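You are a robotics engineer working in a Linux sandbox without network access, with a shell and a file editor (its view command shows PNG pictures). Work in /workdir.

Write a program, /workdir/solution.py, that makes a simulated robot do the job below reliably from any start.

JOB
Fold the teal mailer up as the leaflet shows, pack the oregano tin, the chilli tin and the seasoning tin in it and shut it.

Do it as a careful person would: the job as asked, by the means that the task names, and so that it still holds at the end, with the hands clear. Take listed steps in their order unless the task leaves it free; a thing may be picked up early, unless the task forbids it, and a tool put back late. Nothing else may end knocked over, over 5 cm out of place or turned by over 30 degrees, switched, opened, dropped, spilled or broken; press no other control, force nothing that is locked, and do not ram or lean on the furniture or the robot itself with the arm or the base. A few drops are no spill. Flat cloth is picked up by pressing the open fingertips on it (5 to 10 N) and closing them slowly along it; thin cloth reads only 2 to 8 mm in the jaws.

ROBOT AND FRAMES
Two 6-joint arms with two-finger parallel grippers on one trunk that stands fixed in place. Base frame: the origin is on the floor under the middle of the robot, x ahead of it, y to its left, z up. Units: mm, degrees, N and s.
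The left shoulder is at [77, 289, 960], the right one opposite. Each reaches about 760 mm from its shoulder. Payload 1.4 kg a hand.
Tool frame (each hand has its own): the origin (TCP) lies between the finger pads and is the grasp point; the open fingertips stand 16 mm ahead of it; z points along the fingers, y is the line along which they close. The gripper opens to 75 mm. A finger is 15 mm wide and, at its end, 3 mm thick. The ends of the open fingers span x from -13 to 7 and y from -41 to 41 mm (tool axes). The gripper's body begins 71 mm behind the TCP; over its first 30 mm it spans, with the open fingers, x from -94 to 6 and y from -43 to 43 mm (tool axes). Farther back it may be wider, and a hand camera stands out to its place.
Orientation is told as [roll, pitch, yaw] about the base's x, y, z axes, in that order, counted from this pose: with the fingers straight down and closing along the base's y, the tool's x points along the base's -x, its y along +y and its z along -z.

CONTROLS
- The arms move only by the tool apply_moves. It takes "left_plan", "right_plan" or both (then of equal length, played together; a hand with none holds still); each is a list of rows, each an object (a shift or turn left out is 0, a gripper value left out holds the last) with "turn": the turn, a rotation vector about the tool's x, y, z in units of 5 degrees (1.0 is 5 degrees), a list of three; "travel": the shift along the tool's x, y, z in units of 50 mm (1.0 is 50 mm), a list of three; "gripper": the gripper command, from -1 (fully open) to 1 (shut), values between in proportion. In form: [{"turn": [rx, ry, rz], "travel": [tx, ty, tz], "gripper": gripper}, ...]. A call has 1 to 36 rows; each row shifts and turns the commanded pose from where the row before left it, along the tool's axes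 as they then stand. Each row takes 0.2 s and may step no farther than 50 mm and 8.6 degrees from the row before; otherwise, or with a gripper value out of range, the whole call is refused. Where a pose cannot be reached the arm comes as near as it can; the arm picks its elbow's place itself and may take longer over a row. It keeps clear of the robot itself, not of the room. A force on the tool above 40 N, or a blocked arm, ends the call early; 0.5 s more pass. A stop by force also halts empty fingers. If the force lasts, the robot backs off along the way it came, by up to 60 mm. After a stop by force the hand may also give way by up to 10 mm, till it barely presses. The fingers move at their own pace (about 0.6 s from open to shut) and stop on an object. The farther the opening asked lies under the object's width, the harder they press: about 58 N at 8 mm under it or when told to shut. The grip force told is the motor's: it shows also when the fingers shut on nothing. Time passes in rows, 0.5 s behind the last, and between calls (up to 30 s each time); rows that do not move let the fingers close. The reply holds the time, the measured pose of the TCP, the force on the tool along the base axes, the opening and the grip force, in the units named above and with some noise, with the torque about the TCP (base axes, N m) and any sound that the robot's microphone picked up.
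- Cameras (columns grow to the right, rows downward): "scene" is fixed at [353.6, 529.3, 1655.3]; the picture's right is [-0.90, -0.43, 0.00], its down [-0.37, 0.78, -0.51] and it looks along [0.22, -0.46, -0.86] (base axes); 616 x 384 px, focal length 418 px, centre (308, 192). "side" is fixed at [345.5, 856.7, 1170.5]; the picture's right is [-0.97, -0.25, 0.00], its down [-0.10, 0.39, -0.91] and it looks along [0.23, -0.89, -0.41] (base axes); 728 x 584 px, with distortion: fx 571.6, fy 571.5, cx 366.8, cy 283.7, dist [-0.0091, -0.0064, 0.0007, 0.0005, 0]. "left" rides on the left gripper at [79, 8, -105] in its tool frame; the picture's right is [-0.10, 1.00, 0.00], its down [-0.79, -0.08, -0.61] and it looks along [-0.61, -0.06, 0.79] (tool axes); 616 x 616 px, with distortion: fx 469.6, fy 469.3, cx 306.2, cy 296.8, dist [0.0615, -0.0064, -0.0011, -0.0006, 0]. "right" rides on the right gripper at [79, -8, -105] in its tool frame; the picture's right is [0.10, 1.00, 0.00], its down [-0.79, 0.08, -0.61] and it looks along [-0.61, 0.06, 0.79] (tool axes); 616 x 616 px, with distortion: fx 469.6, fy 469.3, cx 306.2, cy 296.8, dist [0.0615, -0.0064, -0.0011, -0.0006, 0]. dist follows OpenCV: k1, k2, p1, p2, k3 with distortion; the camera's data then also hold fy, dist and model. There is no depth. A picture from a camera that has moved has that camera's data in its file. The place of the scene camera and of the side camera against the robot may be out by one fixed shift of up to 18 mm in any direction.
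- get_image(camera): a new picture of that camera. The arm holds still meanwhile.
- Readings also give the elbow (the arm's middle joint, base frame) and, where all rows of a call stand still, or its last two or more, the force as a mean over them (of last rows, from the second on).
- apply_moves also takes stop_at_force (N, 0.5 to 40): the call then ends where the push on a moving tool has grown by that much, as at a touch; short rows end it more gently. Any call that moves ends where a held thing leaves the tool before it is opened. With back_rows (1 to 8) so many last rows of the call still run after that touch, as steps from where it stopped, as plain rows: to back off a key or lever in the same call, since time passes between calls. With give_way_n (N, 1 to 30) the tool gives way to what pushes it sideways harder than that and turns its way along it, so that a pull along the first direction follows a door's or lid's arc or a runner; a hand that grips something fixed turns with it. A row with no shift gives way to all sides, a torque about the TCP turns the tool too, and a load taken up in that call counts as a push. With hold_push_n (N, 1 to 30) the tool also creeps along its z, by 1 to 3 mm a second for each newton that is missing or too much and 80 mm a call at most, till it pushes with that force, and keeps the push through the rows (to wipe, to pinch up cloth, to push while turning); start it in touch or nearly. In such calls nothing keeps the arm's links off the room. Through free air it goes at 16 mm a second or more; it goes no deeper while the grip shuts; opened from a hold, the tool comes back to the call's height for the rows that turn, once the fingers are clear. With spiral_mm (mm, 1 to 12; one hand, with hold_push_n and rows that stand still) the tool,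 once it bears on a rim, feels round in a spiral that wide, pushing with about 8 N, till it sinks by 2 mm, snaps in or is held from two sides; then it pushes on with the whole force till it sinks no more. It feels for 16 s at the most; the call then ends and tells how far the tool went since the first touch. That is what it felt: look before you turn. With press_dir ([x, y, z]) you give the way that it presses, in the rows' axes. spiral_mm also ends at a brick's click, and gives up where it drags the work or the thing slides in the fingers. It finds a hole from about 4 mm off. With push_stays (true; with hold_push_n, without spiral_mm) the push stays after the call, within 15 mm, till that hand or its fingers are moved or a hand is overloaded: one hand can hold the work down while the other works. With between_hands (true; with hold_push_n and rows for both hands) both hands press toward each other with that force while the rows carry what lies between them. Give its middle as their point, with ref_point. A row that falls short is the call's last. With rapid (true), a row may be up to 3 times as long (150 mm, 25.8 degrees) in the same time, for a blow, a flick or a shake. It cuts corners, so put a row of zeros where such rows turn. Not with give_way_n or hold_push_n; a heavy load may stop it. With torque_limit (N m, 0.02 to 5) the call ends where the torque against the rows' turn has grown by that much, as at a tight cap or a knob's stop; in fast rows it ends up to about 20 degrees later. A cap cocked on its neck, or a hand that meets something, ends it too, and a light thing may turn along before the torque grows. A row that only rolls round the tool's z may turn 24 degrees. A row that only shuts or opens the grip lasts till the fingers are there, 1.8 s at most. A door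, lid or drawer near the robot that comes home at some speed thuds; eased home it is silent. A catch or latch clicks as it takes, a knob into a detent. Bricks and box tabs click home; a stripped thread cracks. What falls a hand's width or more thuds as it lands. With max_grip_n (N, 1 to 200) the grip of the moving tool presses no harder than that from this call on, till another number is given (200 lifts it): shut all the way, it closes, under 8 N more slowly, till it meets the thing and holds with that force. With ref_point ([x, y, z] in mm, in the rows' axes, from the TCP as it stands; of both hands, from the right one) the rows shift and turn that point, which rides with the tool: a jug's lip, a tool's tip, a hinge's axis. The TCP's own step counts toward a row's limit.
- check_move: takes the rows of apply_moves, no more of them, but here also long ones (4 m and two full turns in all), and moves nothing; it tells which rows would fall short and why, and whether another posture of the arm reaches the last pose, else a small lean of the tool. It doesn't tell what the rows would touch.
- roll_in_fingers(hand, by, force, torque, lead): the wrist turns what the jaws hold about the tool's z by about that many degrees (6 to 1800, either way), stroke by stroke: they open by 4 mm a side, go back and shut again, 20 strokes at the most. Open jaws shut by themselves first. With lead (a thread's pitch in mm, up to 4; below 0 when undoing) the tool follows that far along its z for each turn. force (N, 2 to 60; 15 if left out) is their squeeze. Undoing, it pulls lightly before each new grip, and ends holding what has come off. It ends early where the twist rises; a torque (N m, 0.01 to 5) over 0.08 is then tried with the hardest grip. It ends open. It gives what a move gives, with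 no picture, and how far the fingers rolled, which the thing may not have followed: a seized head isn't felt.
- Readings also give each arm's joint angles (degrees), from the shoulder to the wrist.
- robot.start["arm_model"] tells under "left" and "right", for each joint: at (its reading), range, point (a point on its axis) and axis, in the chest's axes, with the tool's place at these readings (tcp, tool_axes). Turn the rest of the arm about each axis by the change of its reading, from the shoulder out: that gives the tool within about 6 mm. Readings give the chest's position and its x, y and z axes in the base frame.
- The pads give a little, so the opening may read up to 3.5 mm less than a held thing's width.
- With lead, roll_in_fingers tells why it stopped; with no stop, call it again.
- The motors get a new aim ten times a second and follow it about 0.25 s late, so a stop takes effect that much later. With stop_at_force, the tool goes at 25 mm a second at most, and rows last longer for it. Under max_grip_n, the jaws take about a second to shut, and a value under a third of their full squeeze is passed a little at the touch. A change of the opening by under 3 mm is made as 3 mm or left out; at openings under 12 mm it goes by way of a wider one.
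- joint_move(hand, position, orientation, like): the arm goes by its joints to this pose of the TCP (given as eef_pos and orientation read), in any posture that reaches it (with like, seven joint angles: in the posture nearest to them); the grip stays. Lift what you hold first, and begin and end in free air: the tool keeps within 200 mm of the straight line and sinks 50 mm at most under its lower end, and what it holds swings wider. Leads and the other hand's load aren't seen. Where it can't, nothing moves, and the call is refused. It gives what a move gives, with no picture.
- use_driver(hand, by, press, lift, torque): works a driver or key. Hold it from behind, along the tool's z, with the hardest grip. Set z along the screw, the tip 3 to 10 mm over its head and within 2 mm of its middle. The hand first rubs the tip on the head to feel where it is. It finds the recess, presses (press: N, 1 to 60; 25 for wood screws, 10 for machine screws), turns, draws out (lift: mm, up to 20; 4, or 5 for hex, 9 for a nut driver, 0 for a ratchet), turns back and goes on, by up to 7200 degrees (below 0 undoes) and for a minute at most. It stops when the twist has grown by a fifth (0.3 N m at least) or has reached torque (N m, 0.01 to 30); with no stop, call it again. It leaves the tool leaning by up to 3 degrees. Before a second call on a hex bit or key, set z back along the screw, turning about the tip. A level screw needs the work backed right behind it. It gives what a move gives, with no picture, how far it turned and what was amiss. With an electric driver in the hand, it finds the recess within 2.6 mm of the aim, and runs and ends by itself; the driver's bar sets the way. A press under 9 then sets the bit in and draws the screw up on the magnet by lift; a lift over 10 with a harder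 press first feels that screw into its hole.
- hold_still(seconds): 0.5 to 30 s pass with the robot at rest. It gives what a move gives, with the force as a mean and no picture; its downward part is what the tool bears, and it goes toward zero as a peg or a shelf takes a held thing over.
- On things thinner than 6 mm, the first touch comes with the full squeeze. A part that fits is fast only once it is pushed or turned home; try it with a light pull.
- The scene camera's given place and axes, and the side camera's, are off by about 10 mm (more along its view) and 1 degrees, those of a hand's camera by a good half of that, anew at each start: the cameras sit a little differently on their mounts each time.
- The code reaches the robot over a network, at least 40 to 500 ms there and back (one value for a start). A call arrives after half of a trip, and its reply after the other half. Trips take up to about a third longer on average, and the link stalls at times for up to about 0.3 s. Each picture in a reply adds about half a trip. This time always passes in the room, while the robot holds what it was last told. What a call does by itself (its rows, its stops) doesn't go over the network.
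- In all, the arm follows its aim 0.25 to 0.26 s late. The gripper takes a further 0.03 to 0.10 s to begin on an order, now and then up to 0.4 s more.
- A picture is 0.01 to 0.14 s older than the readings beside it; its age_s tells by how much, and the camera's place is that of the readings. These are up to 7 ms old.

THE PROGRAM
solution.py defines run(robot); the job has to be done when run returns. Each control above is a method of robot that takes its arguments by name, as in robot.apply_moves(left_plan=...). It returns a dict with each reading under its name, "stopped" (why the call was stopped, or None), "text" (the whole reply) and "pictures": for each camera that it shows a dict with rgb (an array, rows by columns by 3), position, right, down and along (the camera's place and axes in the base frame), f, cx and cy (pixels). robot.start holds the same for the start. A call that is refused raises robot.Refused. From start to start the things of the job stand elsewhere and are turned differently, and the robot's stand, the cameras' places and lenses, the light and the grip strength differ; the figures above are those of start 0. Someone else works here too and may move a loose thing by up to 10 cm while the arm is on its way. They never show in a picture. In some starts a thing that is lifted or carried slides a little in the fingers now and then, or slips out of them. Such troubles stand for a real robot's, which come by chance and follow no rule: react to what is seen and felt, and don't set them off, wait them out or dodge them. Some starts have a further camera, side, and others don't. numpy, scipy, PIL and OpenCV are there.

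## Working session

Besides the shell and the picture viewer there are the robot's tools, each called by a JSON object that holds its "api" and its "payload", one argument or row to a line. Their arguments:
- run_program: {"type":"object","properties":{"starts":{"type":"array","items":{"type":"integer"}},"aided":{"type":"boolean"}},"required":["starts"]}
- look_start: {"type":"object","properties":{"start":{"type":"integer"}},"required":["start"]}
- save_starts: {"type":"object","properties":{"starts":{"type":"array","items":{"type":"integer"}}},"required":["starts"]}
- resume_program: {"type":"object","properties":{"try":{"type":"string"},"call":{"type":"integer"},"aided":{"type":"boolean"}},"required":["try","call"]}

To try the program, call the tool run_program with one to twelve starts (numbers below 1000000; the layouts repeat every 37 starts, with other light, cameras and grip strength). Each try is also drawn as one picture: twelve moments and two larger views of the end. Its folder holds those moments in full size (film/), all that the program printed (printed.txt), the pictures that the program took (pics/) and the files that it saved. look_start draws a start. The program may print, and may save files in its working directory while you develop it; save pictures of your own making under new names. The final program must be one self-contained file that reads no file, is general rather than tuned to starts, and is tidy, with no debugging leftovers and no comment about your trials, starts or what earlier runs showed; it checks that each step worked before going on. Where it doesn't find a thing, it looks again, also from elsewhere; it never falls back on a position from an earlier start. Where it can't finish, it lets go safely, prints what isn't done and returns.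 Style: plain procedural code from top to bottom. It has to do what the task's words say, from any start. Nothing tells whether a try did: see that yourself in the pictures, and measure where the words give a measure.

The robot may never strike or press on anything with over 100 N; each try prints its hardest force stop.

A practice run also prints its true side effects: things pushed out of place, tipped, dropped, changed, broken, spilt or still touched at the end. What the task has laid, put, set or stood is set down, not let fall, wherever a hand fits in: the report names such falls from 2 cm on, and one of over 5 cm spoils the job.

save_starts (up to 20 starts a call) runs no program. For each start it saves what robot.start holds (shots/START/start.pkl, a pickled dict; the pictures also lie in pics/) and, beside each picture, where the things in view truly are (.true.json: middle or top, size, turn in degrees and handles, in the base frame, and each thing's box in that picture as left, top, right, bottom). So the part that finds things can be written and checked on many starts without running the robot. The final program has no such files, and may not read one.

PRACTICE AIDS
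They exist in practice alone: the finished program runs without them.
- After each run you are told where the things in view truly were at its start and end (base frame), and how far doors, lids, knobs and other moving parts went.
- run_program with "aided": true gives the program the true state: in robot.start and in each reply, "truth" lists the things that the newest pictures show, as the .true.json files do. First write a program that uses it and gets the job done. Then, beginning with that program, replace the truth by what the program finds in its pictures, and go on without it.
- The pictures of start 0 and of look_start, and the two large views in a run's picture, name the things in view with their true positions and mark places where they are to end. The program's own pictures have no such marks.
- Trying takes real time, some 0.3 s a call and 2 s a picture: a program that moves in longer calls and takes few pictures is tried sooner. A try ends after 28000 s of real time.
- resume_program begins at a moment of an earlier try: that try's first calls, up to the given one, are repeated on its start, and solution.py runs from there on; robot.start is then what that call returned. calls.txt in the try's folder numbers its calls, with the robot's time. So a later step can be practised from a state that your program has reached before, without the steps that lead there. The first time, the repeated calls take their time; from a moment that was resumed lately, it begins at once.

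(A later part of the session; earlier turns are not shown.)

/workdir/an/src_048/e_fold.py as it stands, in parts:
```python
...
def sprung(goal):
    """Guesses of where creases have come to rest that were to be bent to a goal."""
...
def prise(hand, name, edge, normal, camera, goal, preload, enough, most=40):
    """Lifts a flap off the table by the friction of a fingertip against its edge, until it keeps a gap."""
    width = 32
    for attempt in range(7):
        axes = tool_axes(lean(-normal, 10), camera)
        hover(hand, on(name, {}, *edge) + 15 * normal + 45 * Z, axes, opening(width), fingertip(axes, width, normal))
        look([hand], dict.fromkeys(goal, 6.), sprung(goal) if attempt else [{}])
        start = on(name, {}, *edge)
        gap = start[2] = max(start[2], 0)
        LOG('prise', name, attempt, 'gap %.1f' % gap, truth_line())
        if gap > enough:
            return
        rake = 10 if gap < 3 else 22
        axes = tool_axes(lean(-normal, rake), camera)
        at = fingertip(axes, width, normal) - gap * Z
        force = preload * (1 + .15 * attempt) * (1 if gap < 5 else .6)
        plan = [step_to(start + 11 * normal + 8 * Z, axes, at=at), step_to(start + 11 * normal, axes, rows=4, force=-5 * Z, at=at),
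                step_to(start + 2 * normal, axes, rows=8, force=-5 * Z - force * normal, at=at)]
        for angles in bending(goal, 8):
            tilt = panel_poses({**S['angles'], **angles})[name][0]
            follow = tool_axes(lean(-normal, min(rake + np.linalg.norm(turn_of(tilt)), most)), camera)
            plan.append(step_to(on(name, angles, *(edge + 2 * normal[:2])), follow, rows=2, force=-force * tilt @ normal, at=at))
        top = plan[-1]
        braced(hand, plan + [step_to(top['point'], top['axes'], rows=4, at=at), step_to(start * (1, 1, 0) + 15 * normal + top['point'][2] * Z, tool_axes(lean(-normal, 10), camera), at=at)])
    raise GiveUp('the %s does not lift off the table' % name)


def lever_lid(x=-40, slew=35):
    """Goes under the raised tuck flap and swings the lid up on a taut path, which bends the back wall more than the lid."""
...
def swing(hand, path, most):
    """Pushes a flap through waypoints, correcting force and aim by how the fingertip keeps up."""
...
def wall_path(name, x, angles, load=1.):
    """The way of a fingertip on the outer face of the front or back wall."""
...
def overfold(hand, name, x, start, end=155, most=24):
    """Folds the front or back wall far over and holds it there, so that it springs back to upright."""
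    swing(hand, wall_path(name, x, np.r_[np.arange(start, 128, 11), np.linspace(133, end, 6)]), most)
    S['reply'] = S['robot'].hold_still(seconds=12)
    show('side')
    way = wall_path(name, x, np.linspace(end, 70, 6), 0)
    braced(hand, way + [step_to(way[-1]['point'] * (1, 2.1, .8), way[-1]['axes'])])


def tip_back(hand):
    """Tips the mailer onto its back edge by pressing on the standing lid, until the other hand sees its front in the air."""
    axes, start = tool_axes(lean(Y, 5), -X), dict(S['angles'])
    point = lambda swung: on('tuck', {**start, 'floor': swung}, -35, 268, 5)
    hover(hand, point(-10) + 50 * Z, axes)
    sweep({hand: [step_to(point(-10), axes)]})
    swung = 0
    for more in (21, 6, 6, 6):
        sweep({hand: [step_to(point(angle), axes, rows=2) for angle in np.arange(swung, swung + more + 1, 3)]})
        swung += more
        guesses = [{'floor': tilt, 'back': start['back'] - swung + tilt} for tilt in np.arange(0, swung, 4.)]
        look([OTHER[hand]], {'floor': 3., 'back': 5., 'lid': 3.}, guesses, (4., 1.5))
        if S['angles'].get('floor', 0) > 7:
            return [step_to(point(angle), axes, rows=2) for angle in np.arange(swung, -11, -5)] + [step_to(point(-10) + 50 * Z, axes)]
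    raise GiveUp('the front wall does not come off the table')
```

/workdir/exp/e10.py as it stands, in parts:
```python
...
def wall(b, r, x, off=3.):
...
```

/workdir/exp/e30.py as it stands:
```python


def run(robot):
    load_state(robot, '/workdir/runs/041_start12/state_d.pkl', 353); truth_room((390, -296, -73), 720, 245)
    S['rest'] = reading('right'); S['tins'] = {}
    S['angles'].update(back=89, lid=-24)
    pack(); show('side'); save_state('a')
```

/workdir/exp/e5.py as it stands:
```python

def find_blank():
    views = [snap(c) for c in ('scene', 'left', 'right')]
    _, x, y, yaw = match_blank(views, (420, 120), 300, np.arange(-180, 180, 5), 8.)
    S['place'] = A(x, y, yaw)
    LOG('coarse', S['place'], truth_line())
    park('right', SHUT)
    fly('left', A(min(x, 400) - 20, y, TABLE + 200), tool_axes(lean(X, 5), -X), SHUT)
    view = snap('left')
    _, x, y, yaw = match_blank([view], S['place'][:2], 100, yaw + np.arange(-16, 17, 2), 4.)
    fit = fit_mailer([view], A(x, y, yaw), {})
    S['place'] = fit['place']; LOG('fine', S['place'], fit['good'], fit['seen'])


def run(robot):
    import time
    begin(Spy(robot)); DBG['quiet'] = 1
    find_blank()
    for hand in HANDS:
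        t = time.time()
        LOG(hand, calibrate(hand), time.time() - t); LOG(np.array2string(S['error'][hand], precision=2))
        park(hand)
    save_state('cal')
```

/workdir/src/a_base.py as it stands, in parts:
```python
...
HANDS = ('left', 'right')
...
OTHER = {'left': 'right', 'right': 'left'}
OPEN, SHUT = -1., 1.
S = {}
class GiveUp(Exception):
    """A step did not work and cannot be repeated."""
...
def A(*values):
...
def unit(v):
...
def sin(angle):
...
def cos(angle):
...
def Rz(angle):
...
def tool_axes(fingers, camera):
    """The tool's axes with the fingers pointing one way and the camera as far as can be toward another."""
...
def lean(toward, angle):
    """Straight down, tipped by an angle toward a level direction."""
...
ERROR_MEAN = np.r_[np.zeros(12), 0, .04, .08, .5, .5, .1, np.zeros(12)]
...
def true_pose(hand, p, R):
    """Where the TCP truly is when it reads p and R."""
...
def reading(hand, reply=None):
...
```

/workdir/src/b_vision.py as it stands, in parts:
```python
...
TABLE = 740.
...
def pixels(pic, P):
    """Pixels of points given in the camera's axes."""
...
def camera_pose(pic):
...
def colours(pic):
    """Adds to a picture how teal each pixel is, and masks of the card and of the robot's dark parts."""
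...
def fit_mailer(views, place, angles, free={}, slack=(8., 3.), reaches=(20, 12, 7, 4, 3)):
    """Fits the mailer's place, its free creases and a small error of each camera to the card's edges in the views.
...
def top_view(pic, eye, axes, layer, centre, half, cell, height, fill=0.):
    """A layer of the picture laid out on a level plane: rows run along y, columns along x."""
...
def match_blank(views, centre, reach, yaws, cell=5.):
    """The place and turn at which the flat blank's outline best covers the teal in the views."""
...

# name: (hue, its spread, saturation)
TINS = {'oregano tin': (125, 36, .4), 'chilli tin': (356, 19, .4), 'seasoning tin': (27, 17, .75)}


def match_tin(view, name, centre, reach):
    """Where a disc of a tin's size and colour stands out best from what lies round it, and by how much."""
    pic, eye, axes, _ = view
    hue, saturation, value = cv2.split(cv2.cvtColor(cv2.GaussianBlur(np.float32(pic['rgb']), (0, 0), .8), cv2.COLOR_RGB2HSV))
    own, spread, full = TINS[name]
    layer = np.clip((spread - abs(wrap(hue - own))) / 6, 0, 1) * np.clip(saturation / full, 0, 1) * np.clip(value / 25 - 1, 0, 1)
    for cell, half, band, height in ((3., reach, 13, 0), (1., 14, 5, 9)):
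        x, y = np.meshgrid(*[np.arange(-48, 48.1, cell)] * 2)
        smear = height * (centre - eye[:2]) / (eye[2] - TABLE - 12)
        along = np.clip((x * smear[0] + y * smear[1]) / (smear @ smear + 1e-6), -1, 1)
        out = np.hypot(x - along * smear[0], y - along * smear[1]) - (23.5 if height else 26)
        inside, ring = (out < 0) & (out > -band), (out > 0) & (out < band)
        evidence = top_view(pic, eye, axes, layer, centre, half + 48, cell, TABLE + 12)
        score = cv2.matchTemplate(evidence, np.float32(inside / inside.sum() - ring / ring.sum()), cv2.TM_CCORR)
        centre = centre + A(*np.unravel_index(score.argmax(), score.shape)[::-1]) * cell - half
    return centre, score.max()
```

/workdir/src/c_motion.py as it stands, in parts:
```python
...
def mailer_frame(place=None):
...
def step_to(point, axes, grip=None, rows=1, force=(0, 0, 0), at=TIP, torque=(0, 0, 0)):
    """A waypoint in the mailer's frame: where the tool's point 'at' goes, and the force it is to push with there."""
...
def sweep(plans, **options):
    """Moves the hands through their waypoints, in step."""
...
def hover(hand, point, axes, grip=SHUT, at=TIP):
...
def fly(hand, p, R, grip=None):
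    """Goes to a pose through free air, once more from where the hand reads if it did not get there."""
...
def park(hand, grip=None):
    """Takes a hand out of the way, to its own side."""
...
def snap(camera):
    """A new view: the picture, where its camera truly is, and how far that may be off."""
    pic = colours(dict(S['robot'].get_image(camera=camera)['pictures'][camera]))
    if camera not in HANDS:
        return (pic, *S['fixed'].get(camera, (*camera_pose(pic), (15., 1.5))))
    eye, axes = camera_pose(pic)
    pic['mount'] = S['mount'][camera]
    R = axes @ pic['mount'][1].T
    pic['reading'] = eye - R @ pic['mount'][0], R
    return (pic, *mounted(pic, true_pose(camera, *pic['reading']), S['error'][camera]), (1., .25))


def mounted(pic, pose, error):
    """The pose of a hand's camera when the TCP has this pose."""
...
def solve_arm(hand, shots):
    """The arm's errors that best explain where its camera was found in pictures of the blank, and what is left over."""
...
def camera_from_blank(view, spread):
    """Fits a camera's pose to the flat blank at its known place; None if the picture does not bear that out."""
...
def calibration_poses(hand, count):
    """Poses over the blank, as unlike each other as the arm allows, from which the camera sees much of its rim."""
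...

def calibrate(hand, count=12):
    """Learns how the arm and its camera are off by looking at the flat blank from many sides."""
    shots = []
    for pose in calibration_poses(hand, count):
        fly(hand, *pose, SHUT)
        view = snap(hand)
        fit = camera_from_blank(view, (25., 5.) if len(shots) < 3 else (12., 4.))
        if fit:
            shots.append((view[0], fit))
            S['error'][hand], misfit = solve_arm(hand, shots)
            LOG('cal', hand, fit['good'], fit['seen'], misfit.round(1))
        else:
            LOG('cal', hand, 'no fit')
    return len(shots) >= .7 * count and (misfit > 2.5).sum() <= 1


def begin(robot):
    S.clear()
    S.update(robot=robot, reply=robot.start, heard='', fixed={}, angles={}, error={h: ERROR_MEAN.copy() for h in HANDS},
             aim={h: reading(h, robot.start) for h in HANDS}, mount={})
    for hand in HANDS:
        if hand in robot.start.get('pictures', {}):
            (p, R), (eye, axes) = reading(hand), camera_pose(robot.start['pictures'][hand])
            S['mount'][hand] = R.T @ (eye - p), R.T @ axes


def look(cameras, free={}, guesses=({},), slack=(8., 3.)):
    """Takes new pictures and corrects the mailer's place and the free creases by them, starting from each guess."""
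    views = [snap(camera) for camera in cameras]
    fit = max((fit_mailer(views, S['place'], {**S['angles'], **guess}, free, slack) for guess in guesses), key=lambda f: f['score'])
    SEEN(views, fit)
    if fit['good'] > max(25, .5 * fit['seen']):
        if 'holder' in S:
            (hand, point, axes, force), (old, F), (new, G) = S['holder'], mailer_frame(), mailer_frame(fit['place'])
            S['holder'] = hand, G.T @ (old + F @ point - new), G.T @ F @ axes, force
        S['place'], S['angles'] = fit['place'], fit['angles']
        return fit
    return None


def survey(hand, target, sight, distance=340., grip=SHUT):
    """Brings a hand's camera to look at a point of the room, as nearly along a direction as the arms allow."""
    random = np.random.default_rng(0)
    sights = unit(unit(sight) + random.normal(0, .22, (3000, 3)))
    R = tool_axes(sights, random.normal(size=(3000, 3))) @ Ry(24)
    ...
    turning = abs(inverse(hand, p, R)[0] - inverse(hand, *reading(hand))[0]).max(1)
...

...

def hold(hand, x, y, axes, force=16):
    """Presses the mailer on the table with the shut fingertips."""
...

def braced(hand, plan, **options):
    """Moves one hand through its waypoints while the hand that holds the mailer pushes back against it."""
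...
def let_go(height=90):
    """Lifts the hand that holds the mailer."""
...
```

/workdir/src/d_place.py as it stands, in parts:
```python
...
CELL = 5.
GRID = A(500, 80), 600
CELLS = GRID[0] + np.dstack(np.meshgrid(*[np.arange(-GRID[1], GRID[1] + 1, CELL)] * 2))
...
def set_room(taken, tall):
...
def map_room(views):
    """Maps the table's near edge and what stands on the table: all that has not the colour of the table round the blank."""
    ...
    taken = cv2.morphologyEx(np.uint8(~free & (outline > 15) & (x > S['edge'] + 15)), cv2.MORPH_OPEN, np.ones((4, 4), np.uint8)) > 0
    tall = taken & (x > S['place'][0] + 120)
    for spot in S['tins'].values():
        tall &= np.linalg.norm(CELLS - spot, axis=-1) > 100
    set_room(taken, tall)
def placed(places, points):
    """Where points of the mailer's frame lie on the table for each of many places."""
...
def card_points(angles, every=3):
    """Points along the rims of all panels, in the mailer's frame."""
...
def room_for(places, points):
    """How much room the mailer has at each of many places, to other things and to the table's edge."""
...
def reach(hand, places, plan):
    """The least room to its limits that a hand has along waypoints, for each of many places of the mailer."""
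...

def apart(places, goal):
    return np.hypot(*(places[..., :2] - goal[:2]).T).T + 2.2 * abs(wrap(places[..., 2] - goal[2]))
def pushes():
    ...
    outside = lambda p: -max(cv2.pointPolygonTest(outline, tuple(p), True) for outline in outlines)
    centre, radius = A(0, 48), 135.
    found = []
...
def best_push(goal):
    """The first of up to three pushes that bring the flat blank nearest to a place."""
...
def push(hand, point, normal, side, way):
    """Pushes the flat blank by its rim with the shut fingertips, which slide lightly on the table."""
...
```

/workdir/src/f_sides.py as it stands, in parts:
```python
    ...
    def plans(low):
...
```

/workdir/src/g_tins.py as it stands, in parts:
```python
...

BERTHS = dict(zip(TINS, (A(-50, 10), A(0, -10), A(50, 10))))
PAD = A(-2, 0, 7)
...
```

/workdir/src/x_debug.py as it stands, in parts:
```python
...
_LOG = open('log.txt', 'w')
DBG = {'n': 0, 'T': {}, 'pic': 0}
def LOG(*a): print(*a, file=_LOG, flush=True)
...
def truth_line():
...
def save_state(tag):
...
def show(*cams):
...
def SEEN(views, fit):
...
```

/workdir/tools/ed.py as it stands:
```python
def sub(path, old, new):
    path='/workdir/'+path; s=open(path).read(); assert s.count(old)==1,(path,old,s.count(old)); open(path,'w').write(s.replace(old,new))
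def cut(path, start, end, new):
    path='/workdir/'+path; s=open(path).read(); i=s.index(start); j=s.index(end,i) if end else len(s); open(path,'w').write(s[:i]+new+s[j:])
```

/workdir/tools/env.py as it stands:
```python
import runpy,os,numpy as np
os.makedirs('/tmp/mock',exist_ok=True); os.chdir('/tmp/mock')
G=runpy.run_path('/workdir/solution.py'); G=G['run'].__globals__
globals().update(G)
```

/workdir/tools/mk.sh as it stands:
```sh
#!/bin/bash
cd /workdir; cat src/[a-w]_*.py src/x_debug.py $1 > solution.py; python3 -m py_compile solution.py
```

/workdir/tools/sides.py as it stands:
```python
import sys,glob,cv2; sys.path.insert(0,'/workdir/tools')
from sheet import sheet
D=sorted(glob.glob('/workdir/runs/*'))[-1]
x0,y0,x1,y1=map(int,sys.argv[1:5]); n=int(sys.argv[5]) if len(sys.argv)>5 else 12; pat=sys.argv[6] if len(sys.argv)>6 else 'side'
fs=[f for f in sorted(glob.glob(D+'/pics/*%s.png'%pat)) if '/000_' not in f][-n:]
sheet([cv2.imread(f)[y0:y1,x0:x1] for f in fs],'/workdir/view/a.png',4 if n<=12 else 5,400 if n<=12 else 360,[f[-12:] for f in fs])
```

```bash
cd /workdir && grep -v '^#[0-9]* t[0-9]' runs/049_start12/log.txt | sed -E 's/\| M.*//; s/\) M.*//' | cut -c1-150; grep '^#[0-9]* t[0-9]' runs/049_start12/log.txt | sed -E 's/\|.*//' | sed -n '8,24p'; python3 tools/sides.py 100 100 728 584 8
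```

```text
make_way right 0 [360.  60. -81.] 13.1
#361 look 150/160 moved [ 0.5 -6.3  0.3] sd [1.5 1.3 0.3] back=87(0.6) lid=-20(1.0) 
#363 tin oregano tin [ 306. -320.] 0.46 true [316.0, -319.0, 753.0]
grasp oregano tin [ 306. -320.  757.] [132] [17] 12.0
#365 tin oregano tin [ 315. -318.] 0.54 true [316.0, -319.0, 753.0]
#367 tin oregano tin [ 315. -319.] 0.67 true [316.0, -319.0, 753.0]
#371 pic ('side',
   fly right size 45 lack 0 ends [26.7 36.8]
#376 pic ('side',
#379 tin oregano tin [350.1 111.4] 0.72 true [365.0, 106.0, 752.0]
#381 tin chilli tin [ 383. -294.] 0.82 true [390.0, -296.0, 753.0]
grasp chilli tin [ 383. -294.  757.] [180] [17] 12.0
#383 tin chilli tin [ 389. -292.] 0.79 true [390.0, -296.0, 753.0]
#385 tin chilli tin [ 389. -290.] 0.78 true [390.0, -296.0, 753.0]
#391 pic ('side',
#398 pic ('side',
#401 tin chilli tin [338.7  56.8] 0.74 true [351.0, 51.0, 752.0]
#403 tin seasoning tin [ 460. -270.] 0.74 true [465.0, -273.0, 753.0]
grasp seasoning tin [ 460. -270.  757.] [186] [17] 12.0
#405 tin seasoning tin [ 461. -267.] 0.71 true [465.0, -273.0, 753.0]
#407 tin seasoning tin [ 462. -265.] 0.67 true [465.0, -273.0, 753.0]
#413 pic ('side',
#420 pic ('side',
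#423 tin seasoning tin [368.8  12.8] 0.45 true [382.0, 5.0, 752.0]
#425 pic ('side',
STATE a call 425
#362 t679 R[307.1   4.  179.1] F[-3. -8. -1.] w0 
#364 t684 R[ 361.9 -117.3   92.5] F[2. 4. 1.] w64 
#366 t685 R[ 366.1 -102.7   45.8] F[-0. -4.  3.] w64 
#368 t687 R[ 372.9 -102.    26.6] F[-0. -0.  4.] w64 
#369 t689 R[ 372.6 -103.8    5.9] F[-1. -1.  4.] w64 
#370 t692 R[ 372.6 -103.8    5.4] F[-1.  1.  2.] w46 
#372 t694 R[ 371.8 -105.7   47.8] F[ 0.  0. -2.] w46 
#373 t700 R[-50.2  10.1  93.1] F[ 6. -6. -2.] w46 
#374 t702 R[-50.    8.6  30. ] F[ 4. -4.  1.] w46 
#375 t704 R[-46.4   6.4   3.7] F[-8.  9.  2.] w46 
#377 t706 R[-48.7   8.3   3.4] F[ 8. -9. -0.] w57 
#378 t708 R[-48.4   7.1  86.9] F[ 1. -2. -4.] w57 
#380 t713 R[276.9   7.6 219.4] F[-1.  4.  2.] w57 
#382 t720 R[357.5 -45.   91.1] F[-1.  5.  0.] w64 
#384 t722 R[357.  -29.1  43.6] F[-0. -0.  2.] w64 
#386 t724 R[357.3 -25.3  24.9] F[-0.  0.  2.] w64 
#387 t725 R[357.3 -25.2  25.3] F[-1. -2. -0.] w64 
```

View /workdir/view/a.png

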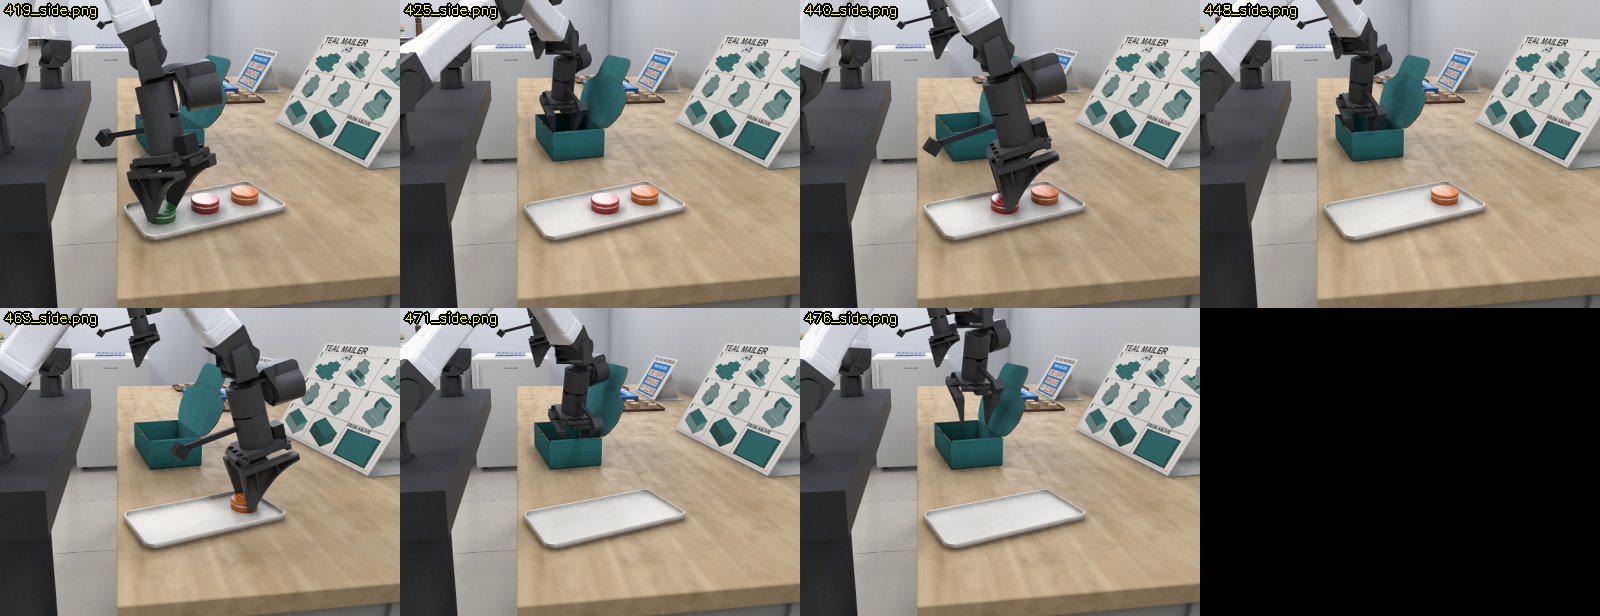

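```bash
cd /workdir && ls runs/049_start12/pics | grep -v json | tail -32 | tr '\n' ' '; cat > an/t3.py <<'E'
exec(open('/workdir/tools/env.py').read())
import pickle,glob,json
S.update(pickle.load(open('/workdir/runs/049_start12/state_a.pkl','rb')))
def load(f,hand='right'):
    pic=json.load(open(f[:-4]+'.json')); pic['rgb']=cv2.imread(f)[:,:,::-1].copy(); colours(pic)
    eye,axes=camera_pose(pic); pic['mount']=S['mount'][hand]; R=axes@pic['mount'][1].T; pic['reading']=eye-R@pic['mount'][0],R
    return (pic,*mounted(pic,true_pose(hand,*pic['reading']),S['error'][hand]),None)
F=sorted(glob.glob('/workdir/runs/049_start12/pics/*right.png'))[-12:]
tiles=[]
for f,n,c in zip(F,[n for n in TINS for _ in range(4)],[(316,-319)]*3+[(350,111)]+[(390,-296)]*3+[(338,56)]+[(465,-273)]*3+[(368,12)]):
    v=load(f); p,sc=match_tin(v,n,A(*c),60); im=np.ascontiguousarray(v[0]['rgb'][:,:,::-1]); a=np.linspace(0,360,40); print(p,sc,v[1].round())
    for z in (744,762):
        uv=pixels(v[0],(np.c_[p[0]+23.5*cos(a),p[1]+23.5*sin(a),0*a+z]-v[1])@v[2])
        for u in uv: cv2.circle(im,tuple(np.int32(u)),1,(255,0,0),-1)
    u=np.int32(uv.mean(0))+120; tiles.append(cv2.copyMakeBorder(im,120,120,120,120,0)[u[1]-120:u[1]+100,u[0]-110:u[0]+110])
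cv2.imwrite('/workdir/view/a.png',np.vstack([np.hstack(tiles[i:i+4]) for i in range(0,12,4)]))
E
python3 an/t3.py
```

```text
400_left.png 409_right.png 411_right.png 413_right.png 415_right.png 419_side.png 425_side.png 428_right.png 430_right.png 432_right.png 434_right.png 440_side.png 448_side.png 451_right.png 453_right.png 455_right.png 457_right.png 463_side.png 471_side.png 474_right.png 476_side.png [ 306. -320.] 0.45842287 [ 360. -219. 1054.]
[ 315. -318.] 0.5371407 [ 220. -232.  924.]
[ 315. -319.] 0.67433786 [ 233. -234.  876.]
[350. 111.] 0.72872394 [378.   6. 917.]
[ 383. -295.] 0.8204269 [ 413. -235. 1100.]
[ 389. -292.] 0.792778 [ 258. -301.  922.]
[ 389. -290.] 0.7781519 [ 273. -298.  874.]
[338.  56.] 0.7352157 [368. -47. 917.]
[ 460. -270.] 0.7412839 [ 410. -234. 1100.]
[ 461. -267.] 0.6999785 [ 337. -290.  925.]
[ 462. -265.] 0.68116045 [ 346. -286.  877.]
[369.  12.] 0.4478315 [395. -92. 917.]
```

View /workdir/view/a.png

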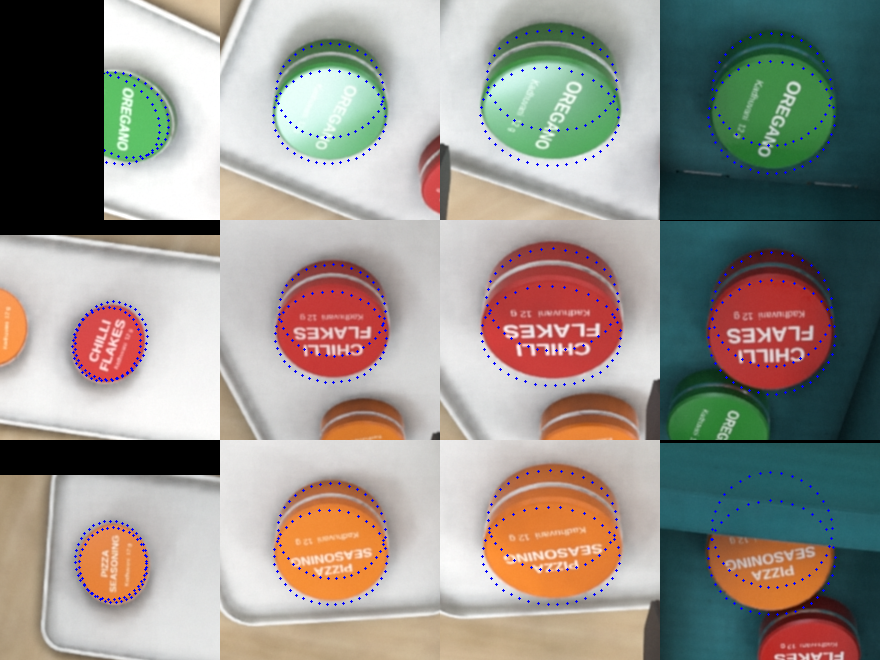

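```bash
cd /workdir && python3 - <<'E'
exec(open('/workdir/tools/ed.py').read())
cut('src/b_vision.py',"    for cell, half, band, height in","        centre = centre + A(","""    grown = 17 / (eye[2] - TABLE - 21)
    for cell, half, band in ((3., reach, 13), (1., 16, 5)):
        steps = np.dstack(np.meshgrid(*[np.arange(-66, 66.1, cell)] * 2))
        out = np.min([np.linalg.norm(steps - more * (centre - eye[:2]), axis=-1) - 23.3 * (1 + more) for more in np.linspace(0, grown, 6)], 0)
        inside, ring = (out < 0) & (out > -band), (out > 0) & (out < band)
        evidence = top_view(pic, eye, axes, layer, centre, half + 66, cell, TABLE + 4)
        score = cv2.matchTemplate(evidence, np.float32(inside / inside.sum() - ring / ring.sum()), cv2.TM_CCORR)
""")
E
tools/mk.sh exp/e30.py; python3 an/t3.py
```

```text
[ 307. -318.] 0.46037152 [ 360. -219. 1054.]
[ 313. -317.] 0.5699091 [ 220. -232.  924.]
[ 313. -317.] 0.7463672 [ 233. -234.  876.]
[350. 109.] 0.80830294 [378.   6. 917.]
[ 383. -294.] 0.8212916 [ 413. -235. 1100.]
[ 387. -292.] 0.81446654 [ 258. -301.  922.]
[ 386. -290.] 0.84492004 [ 273. -298.  874.]
[339.  55.] 0.8277752 [368. -47. 917.]
[ 459. -270.] 0.74428934 [ 410. -234. 1100.]
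[ 459. -267.] 0.7404091 [ 337. -290.  925.]
[ 459. -265.] 0.7500217 [ 346. -286.  877.]
[370.  11.] 0.48353598 [395. -92. 917.]
```

```bash
cd /workdir && sed -E 's/(fe|in|out|top|w)[RL][=~][-0-9]* //g; s/R\[[^]]*\] F\[[^]]*\] w[0-9]* //; s/M\[[^]]*\] //' runs/031_start12/log.txt | grep -v '   aim' | cut -c1-175 | head -52
```

```text
#87 t196 | y-19 t0 lid=5 
#88 t197 | y-19 t0 lid=5 
#89 t200 | y-19 t0 lid=5 
#90 t201 L[-37.  291.7  63.7] F[-5. -4. -0.] w32 | y-19 t0 lid=5 
#91 look 75/87 moved [-0.4 -0.3 -0. ] sd [1.9 1.2 0.3] back=-0(0.6) lid=5(1.0) tuck=0(1.8) | y-19 t0 lid=5
prise tuck 0 gap 14.3 y-19 t0 lid=5
#92 t206 L[-36.1 264.2  42.3] F[ 4.  7. -1.] w32 | y-19 t0 back=3 lid=12 
#93 t211 L[-36.1 282.5 145. ] F[-12.  -8.  -3.] w32 | y-19 t0 lid=7 
#94 t213 L[-33.4 289.9  67.8] F[6. 6. 0.] w32 | y-19 t0 lid=7 
#95 look 82/96 moved [0.2 0.8 0.1] sd [1.9 1.2 0.3] back=-0(0.6) lid=8(1.0) tuck=1(1.8) | y-19 t0 lid=7
prise tuck 1 gap 22.0 y-19 t0 lid=7
#96 t219 L[-39.3 251.6  41. ] F[ 8.  9. -2.] w32 | y-19 t0 back=4 lid=15 
#97 t224 L[-36.3 283.9 139.4] F[10.  7.  1.] w32 | y-19 t0 lid=8 
#98 t225 L[-36.3 289.   76.9] F[7. 4. 0.] w32 | y-19 t0 lid=8 
#99 t226 L[-37.4 288.3  68.4] F[-2. -1.  0.] w32 | y-19 t0 lid=8 
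#100 look 84/102 moved [-0.2 -0.6  0. ] sd [1.9 1.2 0.3] back=1(0.6) lid=9(1.0) tuck=0(1.5) | y-19 t0 lid=8
prise tuck 2 gap 28.4 y-19 t0 lid=8
#101 t232 L[-35.2 254.8  34.5] F[ 2.  4. -1.] w32 | y-19 t0 back=2 lid=14 
#102 t236 L[-35.9 283.7 127.5] F[-9. -8. -3.] w32 | y-19 t0 back=2 lid=8 
#103 t238 L[-32.9 288.1  75.4] F[-8. -6.  1.] w32 | y-19 t0 back=2 lid=8 
#104 look 86/104 moved [-0.   0.5  0.1] sd [1.9 1.3 0.3] back=2(0.7) lid=9(1.0) tuck=1(1.6) | y-19 t0 back=2 lid=8
prise tuck 3 gap 32.4 y-19 t0 back=2 lid=8
STATE a call 104
#105 t241 L[-54.5 311.2  54.6] F[ 3.  7. -0.] w0 | y-19 t0 back=2 lid=8 
#106 t243 L[-44.1 325.9   2.1] F[2. 2. 2.] w0 | y-19 t0 back=2 lid=8 
#107 t244 L[-28.3 272.1   0.9] F[ 7. 12. -4.] w0 | y-19 t0 back=2 lid=9 
#108 pic ('side',) y-19 t0 back=2 lid=9
#109 t246 L[-27.3 272.    1.4] F[ 2.  3. -1.] w0 | y-19 t0 back=2 lid=9 
#110 t248 L[-26.6 258.3  55.8] F[ 3.  5. -1.] w0 | y-19 t0 back=9 lid=17 
#111 t249 L[-25.4 229.4 107.1] F[ 6. 10. -2.] w0 | y-19 t0 back=16 lid=26 tuck=3 
#112 t250 L[-26.7 193.5 145.4] F[ 3.  6. -0.] w0 | y-19 t0 back=26 lid=32 tuck=4 
#113 pic ('side',) y-19 t0 back=26 lid=32 tuck=4
#114 t252 L[-26.  152.6 172.9] F[ 2.  4. -0.] w0 | y-19 t0 back=38 lid=34 tuck=4 
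#115 t254 L[-25.5 105.6 191. ] F[5. 5. 0.] w0 | y-19 t0 back=53 lid=34 tuck=4 
#116 t255 L[-26.6  55.7 195.6] F[3. 3. 0.] w0 | y-19 t0 back=68 lid=34 tuck=4 
#117 t257 L[-27.3   9.5 189.2] F[3. 2. 2.] w0 | y-19 t0 back=82 lid=33 tuck=3 
#118 pic ('side',) y-19 t0 back=83 lid=33 tuck=3
#119 t259 L[-26.9  19.1 188.2] F[-2. -0.  0.] w0 | y-19 t0 back=82 lid=30 tuck=3 
#120 t260 L[-27.9  70.6 190.8] F[-5. -3. -2.] w0 | y-19 t0 back=71 lid=25 tuck=2 
#121 t261 L[-26.5 114.9 185.1] F[-4. -2. -2.] w0 | y-19 t0 back=60 lid=22 tuck=2 
#122 t262 L[-25.8 158.5 165.3] F[-0. -1. -1.] w0 | y-19 t0 back=48 lid=19 tuck=2 
#123 t264 L[-25.  196.3 138.1] F[-4. -6. -1.] w0 | y-19 t0 back=38 lid=16 
#124 t265 L[-25.8 227.9  98.9] F[ -6. -10.  -0.] w0 | y-19 t0 back=38 lid=16 
#125 t267 L[-89.4 260.7 115.6] F[ 1.  1. -1.] w0 | y-19 t0 back=38 lid=16 
#126 look 21/77 moved [ 6.1  1.8 -0.3] sd [4.9 5.4 1.5] back=54(1.4) lid=14(2.1) tuck=-6(7.8) | y-19 t0 back=38 lid=16
#127 pic ('side',) y-19 t0 back=38 lid=16
STATE b call 127
#128 t271 L[-45.1 120.8   5.8] F[-2. -2.  1.] w0 | y-19 t0 back=38 lid=16 
#129 pic ('side',) y-19 t0 back=38 lid=16
#130 t273 L[-46.3 107.7   5.6] F[ 5.  5. -3.] w0 | y-19 t0 back=38 lid=16 
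#131 t275 L[-48.5 103.2  20.8] F[ 3.  3. -2.] w0 | y-19 t0 back=38 lid=16 
#132 t276 L[-48.4  92.8  35.1] F[ 3.  3. -4.] w0 | y-19 t0 back=47 lid=16 
```

```bash
cd /workdir && sed -E 's/(fe|in|out|top|w)[RL][=~][-0-9]* //g; s/ F\[[^]]*\] w[0-9]*//g; s/M\[[^]]*\] //' runs/035_start12/log.txt | grep -v '   aim' | cut -c1-200 | head -18
```

```text
#143 t305 L[-45.6 168.8  32.1] R[-34.1 -30.9  -5.4] | y-19 t0 back=83 beL=-13 lid=-20 
#144 t308 R[ -30.7 -166.2   26.7] | y-19 t0 back=82 beL=-13 beR=-13 lid=-20 
#145 t311 L[-46.7 204.7 226.9] | y-19 t0 back=82 beL~-13 beR~-13 lid=-20 
#146 look 85/98 moved [-0.2 -7.2  0.8] sd [1.9 1.5 0.4] back=83(1.6) lid=-20(2.4) back ear L=-13(5.0) back ear R=-14(1.4) | y-19 t0 back=82 beL~-13 beR~-13 lid=-20
#147 t313 L[-34.9  97.1 250.3] | y-19 t0 back=82 beL~-13 beR~-13 lid=-20 
#148 t314 L[-36.9  96.2 199.3] | y-19 t0 back=82 beL=-13 beR~-13 lid=-20 
#149 t319 L[-35.5 197.2 154.4] | y-19 t9 back=72 beL=-10 beR~-13 lid=-20 
#150 look 66/68 moved [-0.3  0.4 -0.2] sd [3.2 2.7 0.5] floor=9(0.5) back=71(1.9) lid=-20(2.0) | y-19 t9 back=72 beL=-10 beR~-13 lid=-20
#151 pic ('side',) y-19 t9 back=72 beL=-10 beR~-13 lid=-20
#152 t322 R[ -29.7 -107.2    9.1] | y-19 t9 back=72 beL~-10 beR~-13 lid=-20 
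#153 t326 L[-35.6  96.7 252.1] | y-19 t8 back=72 beL~-10 beR~-13 lid=-20 
#154 pic ('side',) y-19 t8 back=72 beL~-10 beR~-13 lid=-20
#155 t329 L[-34.7  14.   60. ] | y-19 t8 back=72 beL=-10 beR=-11 lid=-20 
#156 t331 L[-35.2  12.3  -1.1] | y-19 t0 back=71 beL=-10 beR~-11 front=13 lid=-20 
#157 pic ('side',) y-19 t0 back=71 beL=-10 beR~-11 front=13 lid=-20
STATE a call 157
#158 t333 L[-35.1  11.4  -0.8] R[ -27.  -112.5   16.3] | y-19 t0 back=71 beL=-10 beR~-11 front=20 lid=-20 
#159 t334 L[-35.   10.6  -0.6] R[ -29.2 -102.    35.5] | y-19 t0 back=71 beL=-10 beR~-11 front=38 lid=-20 
```

```bash
cd /workdir && python3 - <<'E'
exec(open('/workdir/tools/ed.py').read())
# ---- vision: coarse search for a folded mailer
sub('src/b_vision.py','''

# name: (hue, its spread''','''

def match_folded(view, place, angles):
    """The place within a hand's width or two of this one at which most of the partly folded mailer falls on teal."""
    pic, eye, axes, _ = view
    places = place + np.stack(np.meshgrid(*[np.arange(-140, 141, 10.)] * 2, np.arange(-42, 43, 7.)), -1).reshape(-1, 3)
    rim = card_points(angles, 6)
    points = np.dstack([placed(places, rim), np.tile(TABLE + rim[:, 2], (len(places), 1))])
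    uv = pixels(pic, (points - eye) @ axes)
    layer = np.maximum(cv2.dilate(np.uint8(pic['card']), np.ones((9, 9), np.uint8)), .6 * pic['robot'])
    return places[map_coordinates(layer, [uv[..., 1], uv[..., 0]], order=0, cval=.5).mean(1).argmax()]


# name: (hue, its spread''')
# ---- looking
cut('src/c_motion.py','def look(','def survey(','''def look(hand, free={}, guesses=({},), slack=(4., 1.5)):
    """Corrects the mailer's place and the free creases by a new picture, starting from each guess; tells whether it matched."""
    view = snap(hand)
    fits = [fit_mailer([view], S['place'], {**S['angles'], **guess}, free, slack) for guess in guesses]
    fit = max(fits, key=lambda f: f['score'])
    if fit['good'] < .7 * fit['seen'] and 'holder' not in S:
        angles = {**S['angles'], **guesses[-1]}
        place = match_folded(view, S['place'], angles)
        fits = [fit_mailer([view], place, {**S['angles'], **guess}, free, (12., 5.)) for guess in guesses]
        fit = max([fit] + fits, key=lambda f: f['score'])
    SEEN([view], fit)
    if fit['good'] < max(25, .55 * fit['seen']):
        return False
    if 'holder' in S:
        (holder, point, axes, force), (old, F), (new, G) = S['holder'], mailer_frame(), mailer_frame(fit['place'])
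        S['holder'] = holder, G.T @ (old + F @ point - new), G.T @ F @ axes, force
    S['place'], S['angles'] = fit['place'], fit['angles']
    return True


def inspect(hand, target, sight, free={}, guesses=({},), slack=(4., 1.5), distance=340.):
    """Looks at a point of the mailer along a direction, and from elsewhere if that picture does not match."""
    for attempt, aside in enumerate((0 * Z, -1.2 * Z, .5 * Y, -.5 * Y - Z)):
        origin, F = mailer_frame()
        survey(hand, origin + F @ target, F @ (unit(sight) + aside), distance + 25 * attempt)
        if look(hand, {name: size * (1 + attempt / 2) for name, size in free.items()}, guesses, slack):
            return
    raise GiveUp('the mailer does not look as it should')


''')
cut('src/c_motion.py','def calibrate(','def begin(','''def calibrate(hand, count=12):
    """Learns how the arm and its camera are off by looking at the flat blank from many sides; tells whether the pictures agree."""
    shots, S['error'][hand] = [], ERROR_MEAN.copy()
    for pose in calibration_poses(hand, count):
        fly(hand, *pose, SHUT)
        view = snap(hand)
        fit = camera_from_blank(view, (25., 5.) if len(shots) < 3 else (12., 4.))
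        if fit:
            shots.append((view[0], fit))
            S['error'][hand], misfit = solve_arm(hand, shots)
    LOG('cal', hand, len(shots), misfit.round(1), [f['good'] for _, f in shots]); LOG(np.array2string(S['error'][hand], precision=2))
    if len(shots) < .7 * count or (misfit > 2.5).sum() > 2:
        return False
    S['error'][hand] = solve_arm(hand, [shot for shot, off in zip(shots, misfit) if off <= 2.5])[0]
    S['pictures'][hand] = [pic for pic, _ in shots]
    return True


''')
sub('src/c_motion.py',"fixed={}, angles={},","angles={}, tins={}, pictures={},")
sub('src/c_motion.py',"return (pic, *S['fixed'].get(camera, (*camera_pose(pic), (15., 1.5))))","return (pic, *camera_pose(pic), (15., 1.5))")
sub('src/c_motion.py',"""    return (pic, *mounted(pic, true_pose(camera, *pic['reading']), S['error'][camera]), (1., .25))
""","""    return hand_view(camera, pic)


def hand_view(hand, pic):
    return (pic, *mounted(pic, true_pose(hand, *pic['reading']), S['error'][hand]), (1., .25))
""")
sub('src/c_motion.py',"""    for hand in HANDS:
        if hand in robot.start.get('pictures', {}):
            (p, R), (eye, axes) = reading(hand), camera_pose(robot.start['pictures'][hand])
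            S['mount'][hand] = R.T @ (eye - p), R.T @ axes
""","""    for hand in HANDS:
        if hand in robot.start.get('pictures', {}):
            (p, R), (eye, axes) = reading(hand), camera_pose(robot.start['pictures'][hand])
            S['mount'][hand] = R.T @ (eye - p), R.T @ axes
""")
sub('src/d_place.py',"    tall = taken & (x > S['place'][0] + 120)\n","    tall = taken & (x > S['place'][0] + 120)\n    taken |= x < 100\n")
sub('src/d_place.py',"centre, radius = A(0, 48), 135.","centre, radius = A(0, 48), 160.")
sub('src/d_place.py','''def apart(''','''PLACES = np.stack(np.meshgrid(np.arange(260, 581, 15.), np.arange(0, 381, 15.), np.arange(-130, 25, 7.)), -1).reshape(-1, 3)


def fitness(places, plans):
    """The least room that the mailer and the hands with these waypoints have, for each of many places."""
    return np.min([room_for(places, card_points(S['angles'], 5))] + [reach(hand, places, plan) for hand, plan in plans.items()], 0)


def apart(''')
open('/workdir/src/d_place.py','a').write('''

def find_blank():
    """Finds the flat blank in all cameras, and then more exactly from above."""
    _, x, y, yaw = match_blank([snap(camera) for camera in ('scene', 'left', 'right')], (420, 120), 300, np.arange(-180, 180, 5), 8.)
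    S['place'] = A(x, y, yaw)
    beyond = CELLS[..., 0] > placed(S['place'], card_points({}))[:, 0].max() - 15
    set_room(beyond, beyond)
    park('right', SHUT)
    fly('left', A(min(x, 400) - 20, y, TABLE + 200), tool_axes(lean(X, 5), -X), SHUT)
    view = snap('left')
    _, x, y, yaw = match_blank([view], S['place'][:2], 100, yaw + np.arange(-16, 17, 2), 4.)
    fit = fit_mailer([view], A(x, y, yaw), {})
    S['place'] = fit['place']
    LOG('blank', S['place'], fit['good'], fit['seen'], truth_line())
    return fit['good'] > max(60, .6 * fit['seen'])


def see_blank(hand='left'):
    inspect(hand, A(0, 50, 0), Rz(-S['place'][2]) @ A(.25, 0, -1), slack=(15., 6.), distance=400.)


def get_bearings():
    """Calibrates both arms on the blank, anew if it was moved meanwhile, and maps the table and the tins."""
    for _ in range(4):
        S['error'] = {hand: ERROR_MEAN.copy() for hand in HANDS}
        if find_blank() and calibrate('left') and park('left') and calibrate('right') and park('right'):
            place = S['place']
            see_blank()
            if apart(S['place'], place) < 7:
                break
        park('left')
    else:
        raise GiveUp('the blank is not found')
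    shift = np.mean([S['error'][hand][18:20] for hand in HANDS], 0)
    for hand in HANDS:
        S['error'][hand][18:20] -= shift
    S['place'][:2] -= shift
    for hand, spots in (('left', ((580, 130), (560, 450), (300, 450))), ('right', ((300, -150), (450, -280), (600, -130)))):
        for spot in spots:
            survey(hand, A(*spot, TABLE), A((spot[0] - 280) / 600, 0, -1), 400.)
            S['pictures'][hand].append(snap(hand)[0])
        park(hand)
    views = {hand: [hand_view(hand, pic) for pic in S['pictures'].pop(hand)] for hand in HANDS}
    for name in TINS:
        spot, score = max((match_tin(view, name, A(500, -180), 300) for view in views['right'][-3:]), key=lambda match: match[1])
        LOG(name, spot, '%.2f' % score, DBG['T'].get(name, {}).get('centre'))
        if score > .24:
            S['tins'][name] = spot
    map_room(views); DRAW(views)


def lay_out(plans):
    """Pushes the flat blank to a place where the hands can follow these waypoints."""
    scores = fitness(PLACES, plans)
    goal = PLACES[np.argmax(np.minimum(scores, 24) - .015 * apart(PLACES, S['place']))]
    LOG('goal', goal, 'best %.1f' % scores.max(), 'edge', S['edge'])
    for attempt in range(18):
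        see_blank()
        LOG('at', S['place'], '%.1f' % fitness(S['place'][None], plans)[0])
        if fitness(S['place'][None], plans)[0] > min(10, scores.max() - 4) - attempt / 3:
            return
        stroke = best_push(goal)
        if stroke is None:
            return
        LOG('push', stroke[0], stroke[1], stroke[2], stroke[3], stroke[4][-1], len(stroke[4]))
        if stroke[0] == 'right':
            park('left')
        push(*stroke)
        if stroke[0] == 'right':
            park('right')
''')
# ---- walls
sub('src/e_fold.py',"look([hand], dict.fromkeys(goal, 6.), sprung(goal) if attempt else [{}])","look(hand, dict.fromkeys(goal, 6.), sprung(goal) if attempt else [{}], (6., 2.))")
sub('src/e_fold.py',"look([OTHER[hand]], {'floor': 3., 'back': 5., 'lid': 3.}, guesses, (4., 1.5))","look(OTHER[hand], {'floor': 3., 'back': 5., 'lid': 3.}, guesses)")
open('/workdir/src/e_fold.py','a').write('''

HOLD_RIGHT, HOLD_LEFT = step_to((-30, -22, 2), tool_axes(lean(Y, 33), -X)), step_to((-35, 10, 2), tool_axes(lean(-Y, 8), -X))
BEHIND = step_to((-70, 205, 16), Rz(25) @ tool_axes(lean(-Y, 55), -X))
BEFORE = [step_to((-30, y, z), tool_axes(lean(Y, 50), -X), rows=rows) for y, z, rows in ((-165, 30, 1), (-150, 5, 1), (-108, 5, 3))]


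def wall_plans():
    """The farthest waypoints of both hands in raising the back and the front wall."""
    left = [step_to((-35, 307, z), tool_axes(lean(-Y, rake), -X)) for z in (0, 120) for rake in (10, 27)]
    left += [step_to(point, Rz(35) @ tool_axes(lean(-Y, rake), -X)) for point, rake in (((-52, 325, 3), 50), ((-25, 230, 110), 45), ((-25, 10, 190), 35))]
    left += [step_to((-35, y, z), tool_axes(lean(Y, 5), -X)) for y, z in ((100, 250), (205, 150))]
    return {'left': left + [HOLD_LEFT, BEHIND] + wall_path('back', -45, (35, 90, 150)),
            'right': [HOLD_RIGHT] + BEFORE + wall_path('front', -30, (20, 90, 150))}


def raise_back_wall():
    """Lifts the lid off the table, then goes behind the back wall and folds it up."""
    chain = {'back': 6., 'lid': 8., 'tuck': 4.}
    hold('right', HOLD_RIGHT)
    for attempt in range(5):
        if S['angles'].get('back', 0) < 24:
            prise('left', 'tuck', A(-35, 292), Y, -X, {'back': 12, 'lid': 40, 'tuck': 8}, 7, 30, 27)
            plan, goal = lever_lid()
            braced('left', plan)
            S['angles'].update(sprung(goal)[3])
            inspect('left', A(0, 130, 60), A(.6, -.1, -.8), chain, sprung(goal) + [dict.fromkeys(goal, 3)])
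            continue
        hover('left', BEHIND['point'], BEHIND['axes'])
        start = dict(S['angles'])
        overfold('left', 'back', -45, start['back'], 155 + attempt)
        S['angles'].update({'back': 82, 'lid': -10, 'back ear L': -10, 'back ear R': -10})
        inspect('left', A(0, 70, 80), A(.6, .1, -.8), {**chain, 'back ear L': 5., 'back ear R': 5.},
                [{'back': back, 'lid': lid} for back in (65, 82) for lid in (-25, -5, 15)] + [start])
        if S['angles']['back'] > 74:
            return let_go(30)
    raise GiveUp('the back wall does not stand')


def raise_front_wall():
    """Tips the mailer back, puts a finger under the front wall and folds it up."""
    for attempt in range(4):
        start = S['angles'].get('front', 0)
        hover('right', BEFORE[0]['point'], BEFORE[0]['axes'])
        if start < 25:
            way_back = tip_back('left')
            sweep({'right': BEFORE[1:]})
            sweep({'left': way_back})
            S['angles']['floor'] = 0
        hold('left', HOLD_LEFT)
        overfold('right', 'front', -30, max(start, 20), 155 + attempt)
        let_go()
        park('right')
        S['angles'].update({'front': 82, 'front ear L': -6, 'front ear R': -6})
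        inspect('left', A(0, 0, 40), A(.35, .1, -.9), {'front': 6., 'back': 4., 'lid': 4., 'front ear L': 5., 'front ear R': 5.},
                [{'front': angle} for angle in (0, 25, 50, 70, 85)], (8., 3.))
        if S['angles']['front'] > 70:
            return
    raise GiveUp('the front wall does not stand')
''')
sub('src/e_fold.py',"    swing(hand, wall_path(name, x, np.r_[np.arange(start, 128, 11), np.linspace(133, end, 6)]), most)\n",
"    if name == 'back' or start > 25:\n        braced(hand, wall_path(name, x, [start - 20], 0))\n    swing(hand, wall_path(name, x, np.r_[np.arange(start, 128, 11), np.linspace(133, end, 6)]), most)\n")
cut('src/c_motion.py','def hold(','def braced(','''def hold(hand, w, force=18):
    """Presses the mailer on the table with the shut fingertips."""
    point, axes = w['point'], w['axes']
    hover(hand, point + 60 * Z, axes)
    sweep({hand: [step_to(point + 8 * Z, axes), step_to(point, axes, rows=2), step_to(point, axes, rows=4, force=-force * Z)]})
    S['holder'] = hand, point, axes, force


''')
sub('src/g_tins.py',"(A(-50, 10), A(0, -10), A(50, 10))","(A(-45, 13), A(0, -15), A(45, 13))")
E
cat >> src/x_debug.py <<'E'
def DRAW(views):
    layers = []
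    for own in views.values():
        for pic, eye, axes, _ in own:
            im = top_view(pic, eye, axes, pic['rgb'][..., ::-1], *GRID, CELL, TABLE); ok = top_view(pic, eye, axes, 1 - pic['robot'], *GRID, CELL, TABLE) > .99
            im[~ok] = np.nan; layers.append(im)
    import warnings; warnings.simplefilter('ignore')
    im = np.nan_to_num(np.nanmedian(layers, 0)); im[S['room'][0] == 0] = im[S['room'][0] == 0] * .6 + A(0, 0, 100); im[S['room'][1] == 0] = im[S['room'][1] == 0] * .6 + A(100, 0, 0)
    im[:, abs(CELLS[0, :, 0] - S['edge']) < 2] = (0, 255, 0); cv2.imwrite('map.png', np.uint8(im[::-1]))
def stages(robot, todo):
    import time, traceback
    for name, step in todo:
        LOG('=====', name); t = time.time()
        try: step()
        except Exception as e:
            LOG('FAILED', name, repr(e)); print('FAILED', name, repr(e), '|', truth_line())
            if not isinstance(e, GiveUp): traceback.print_exc(file=_LOG); _LOG.flush()
            show('scene'); return
        print('%s ok #%d %.0fs' % (name, DBG['n'], time.time() - t)); save_state(name)
E
grep -n "hold(" src/*.py | grep -v "def \|HOLD"
```

```text
(no output)
```

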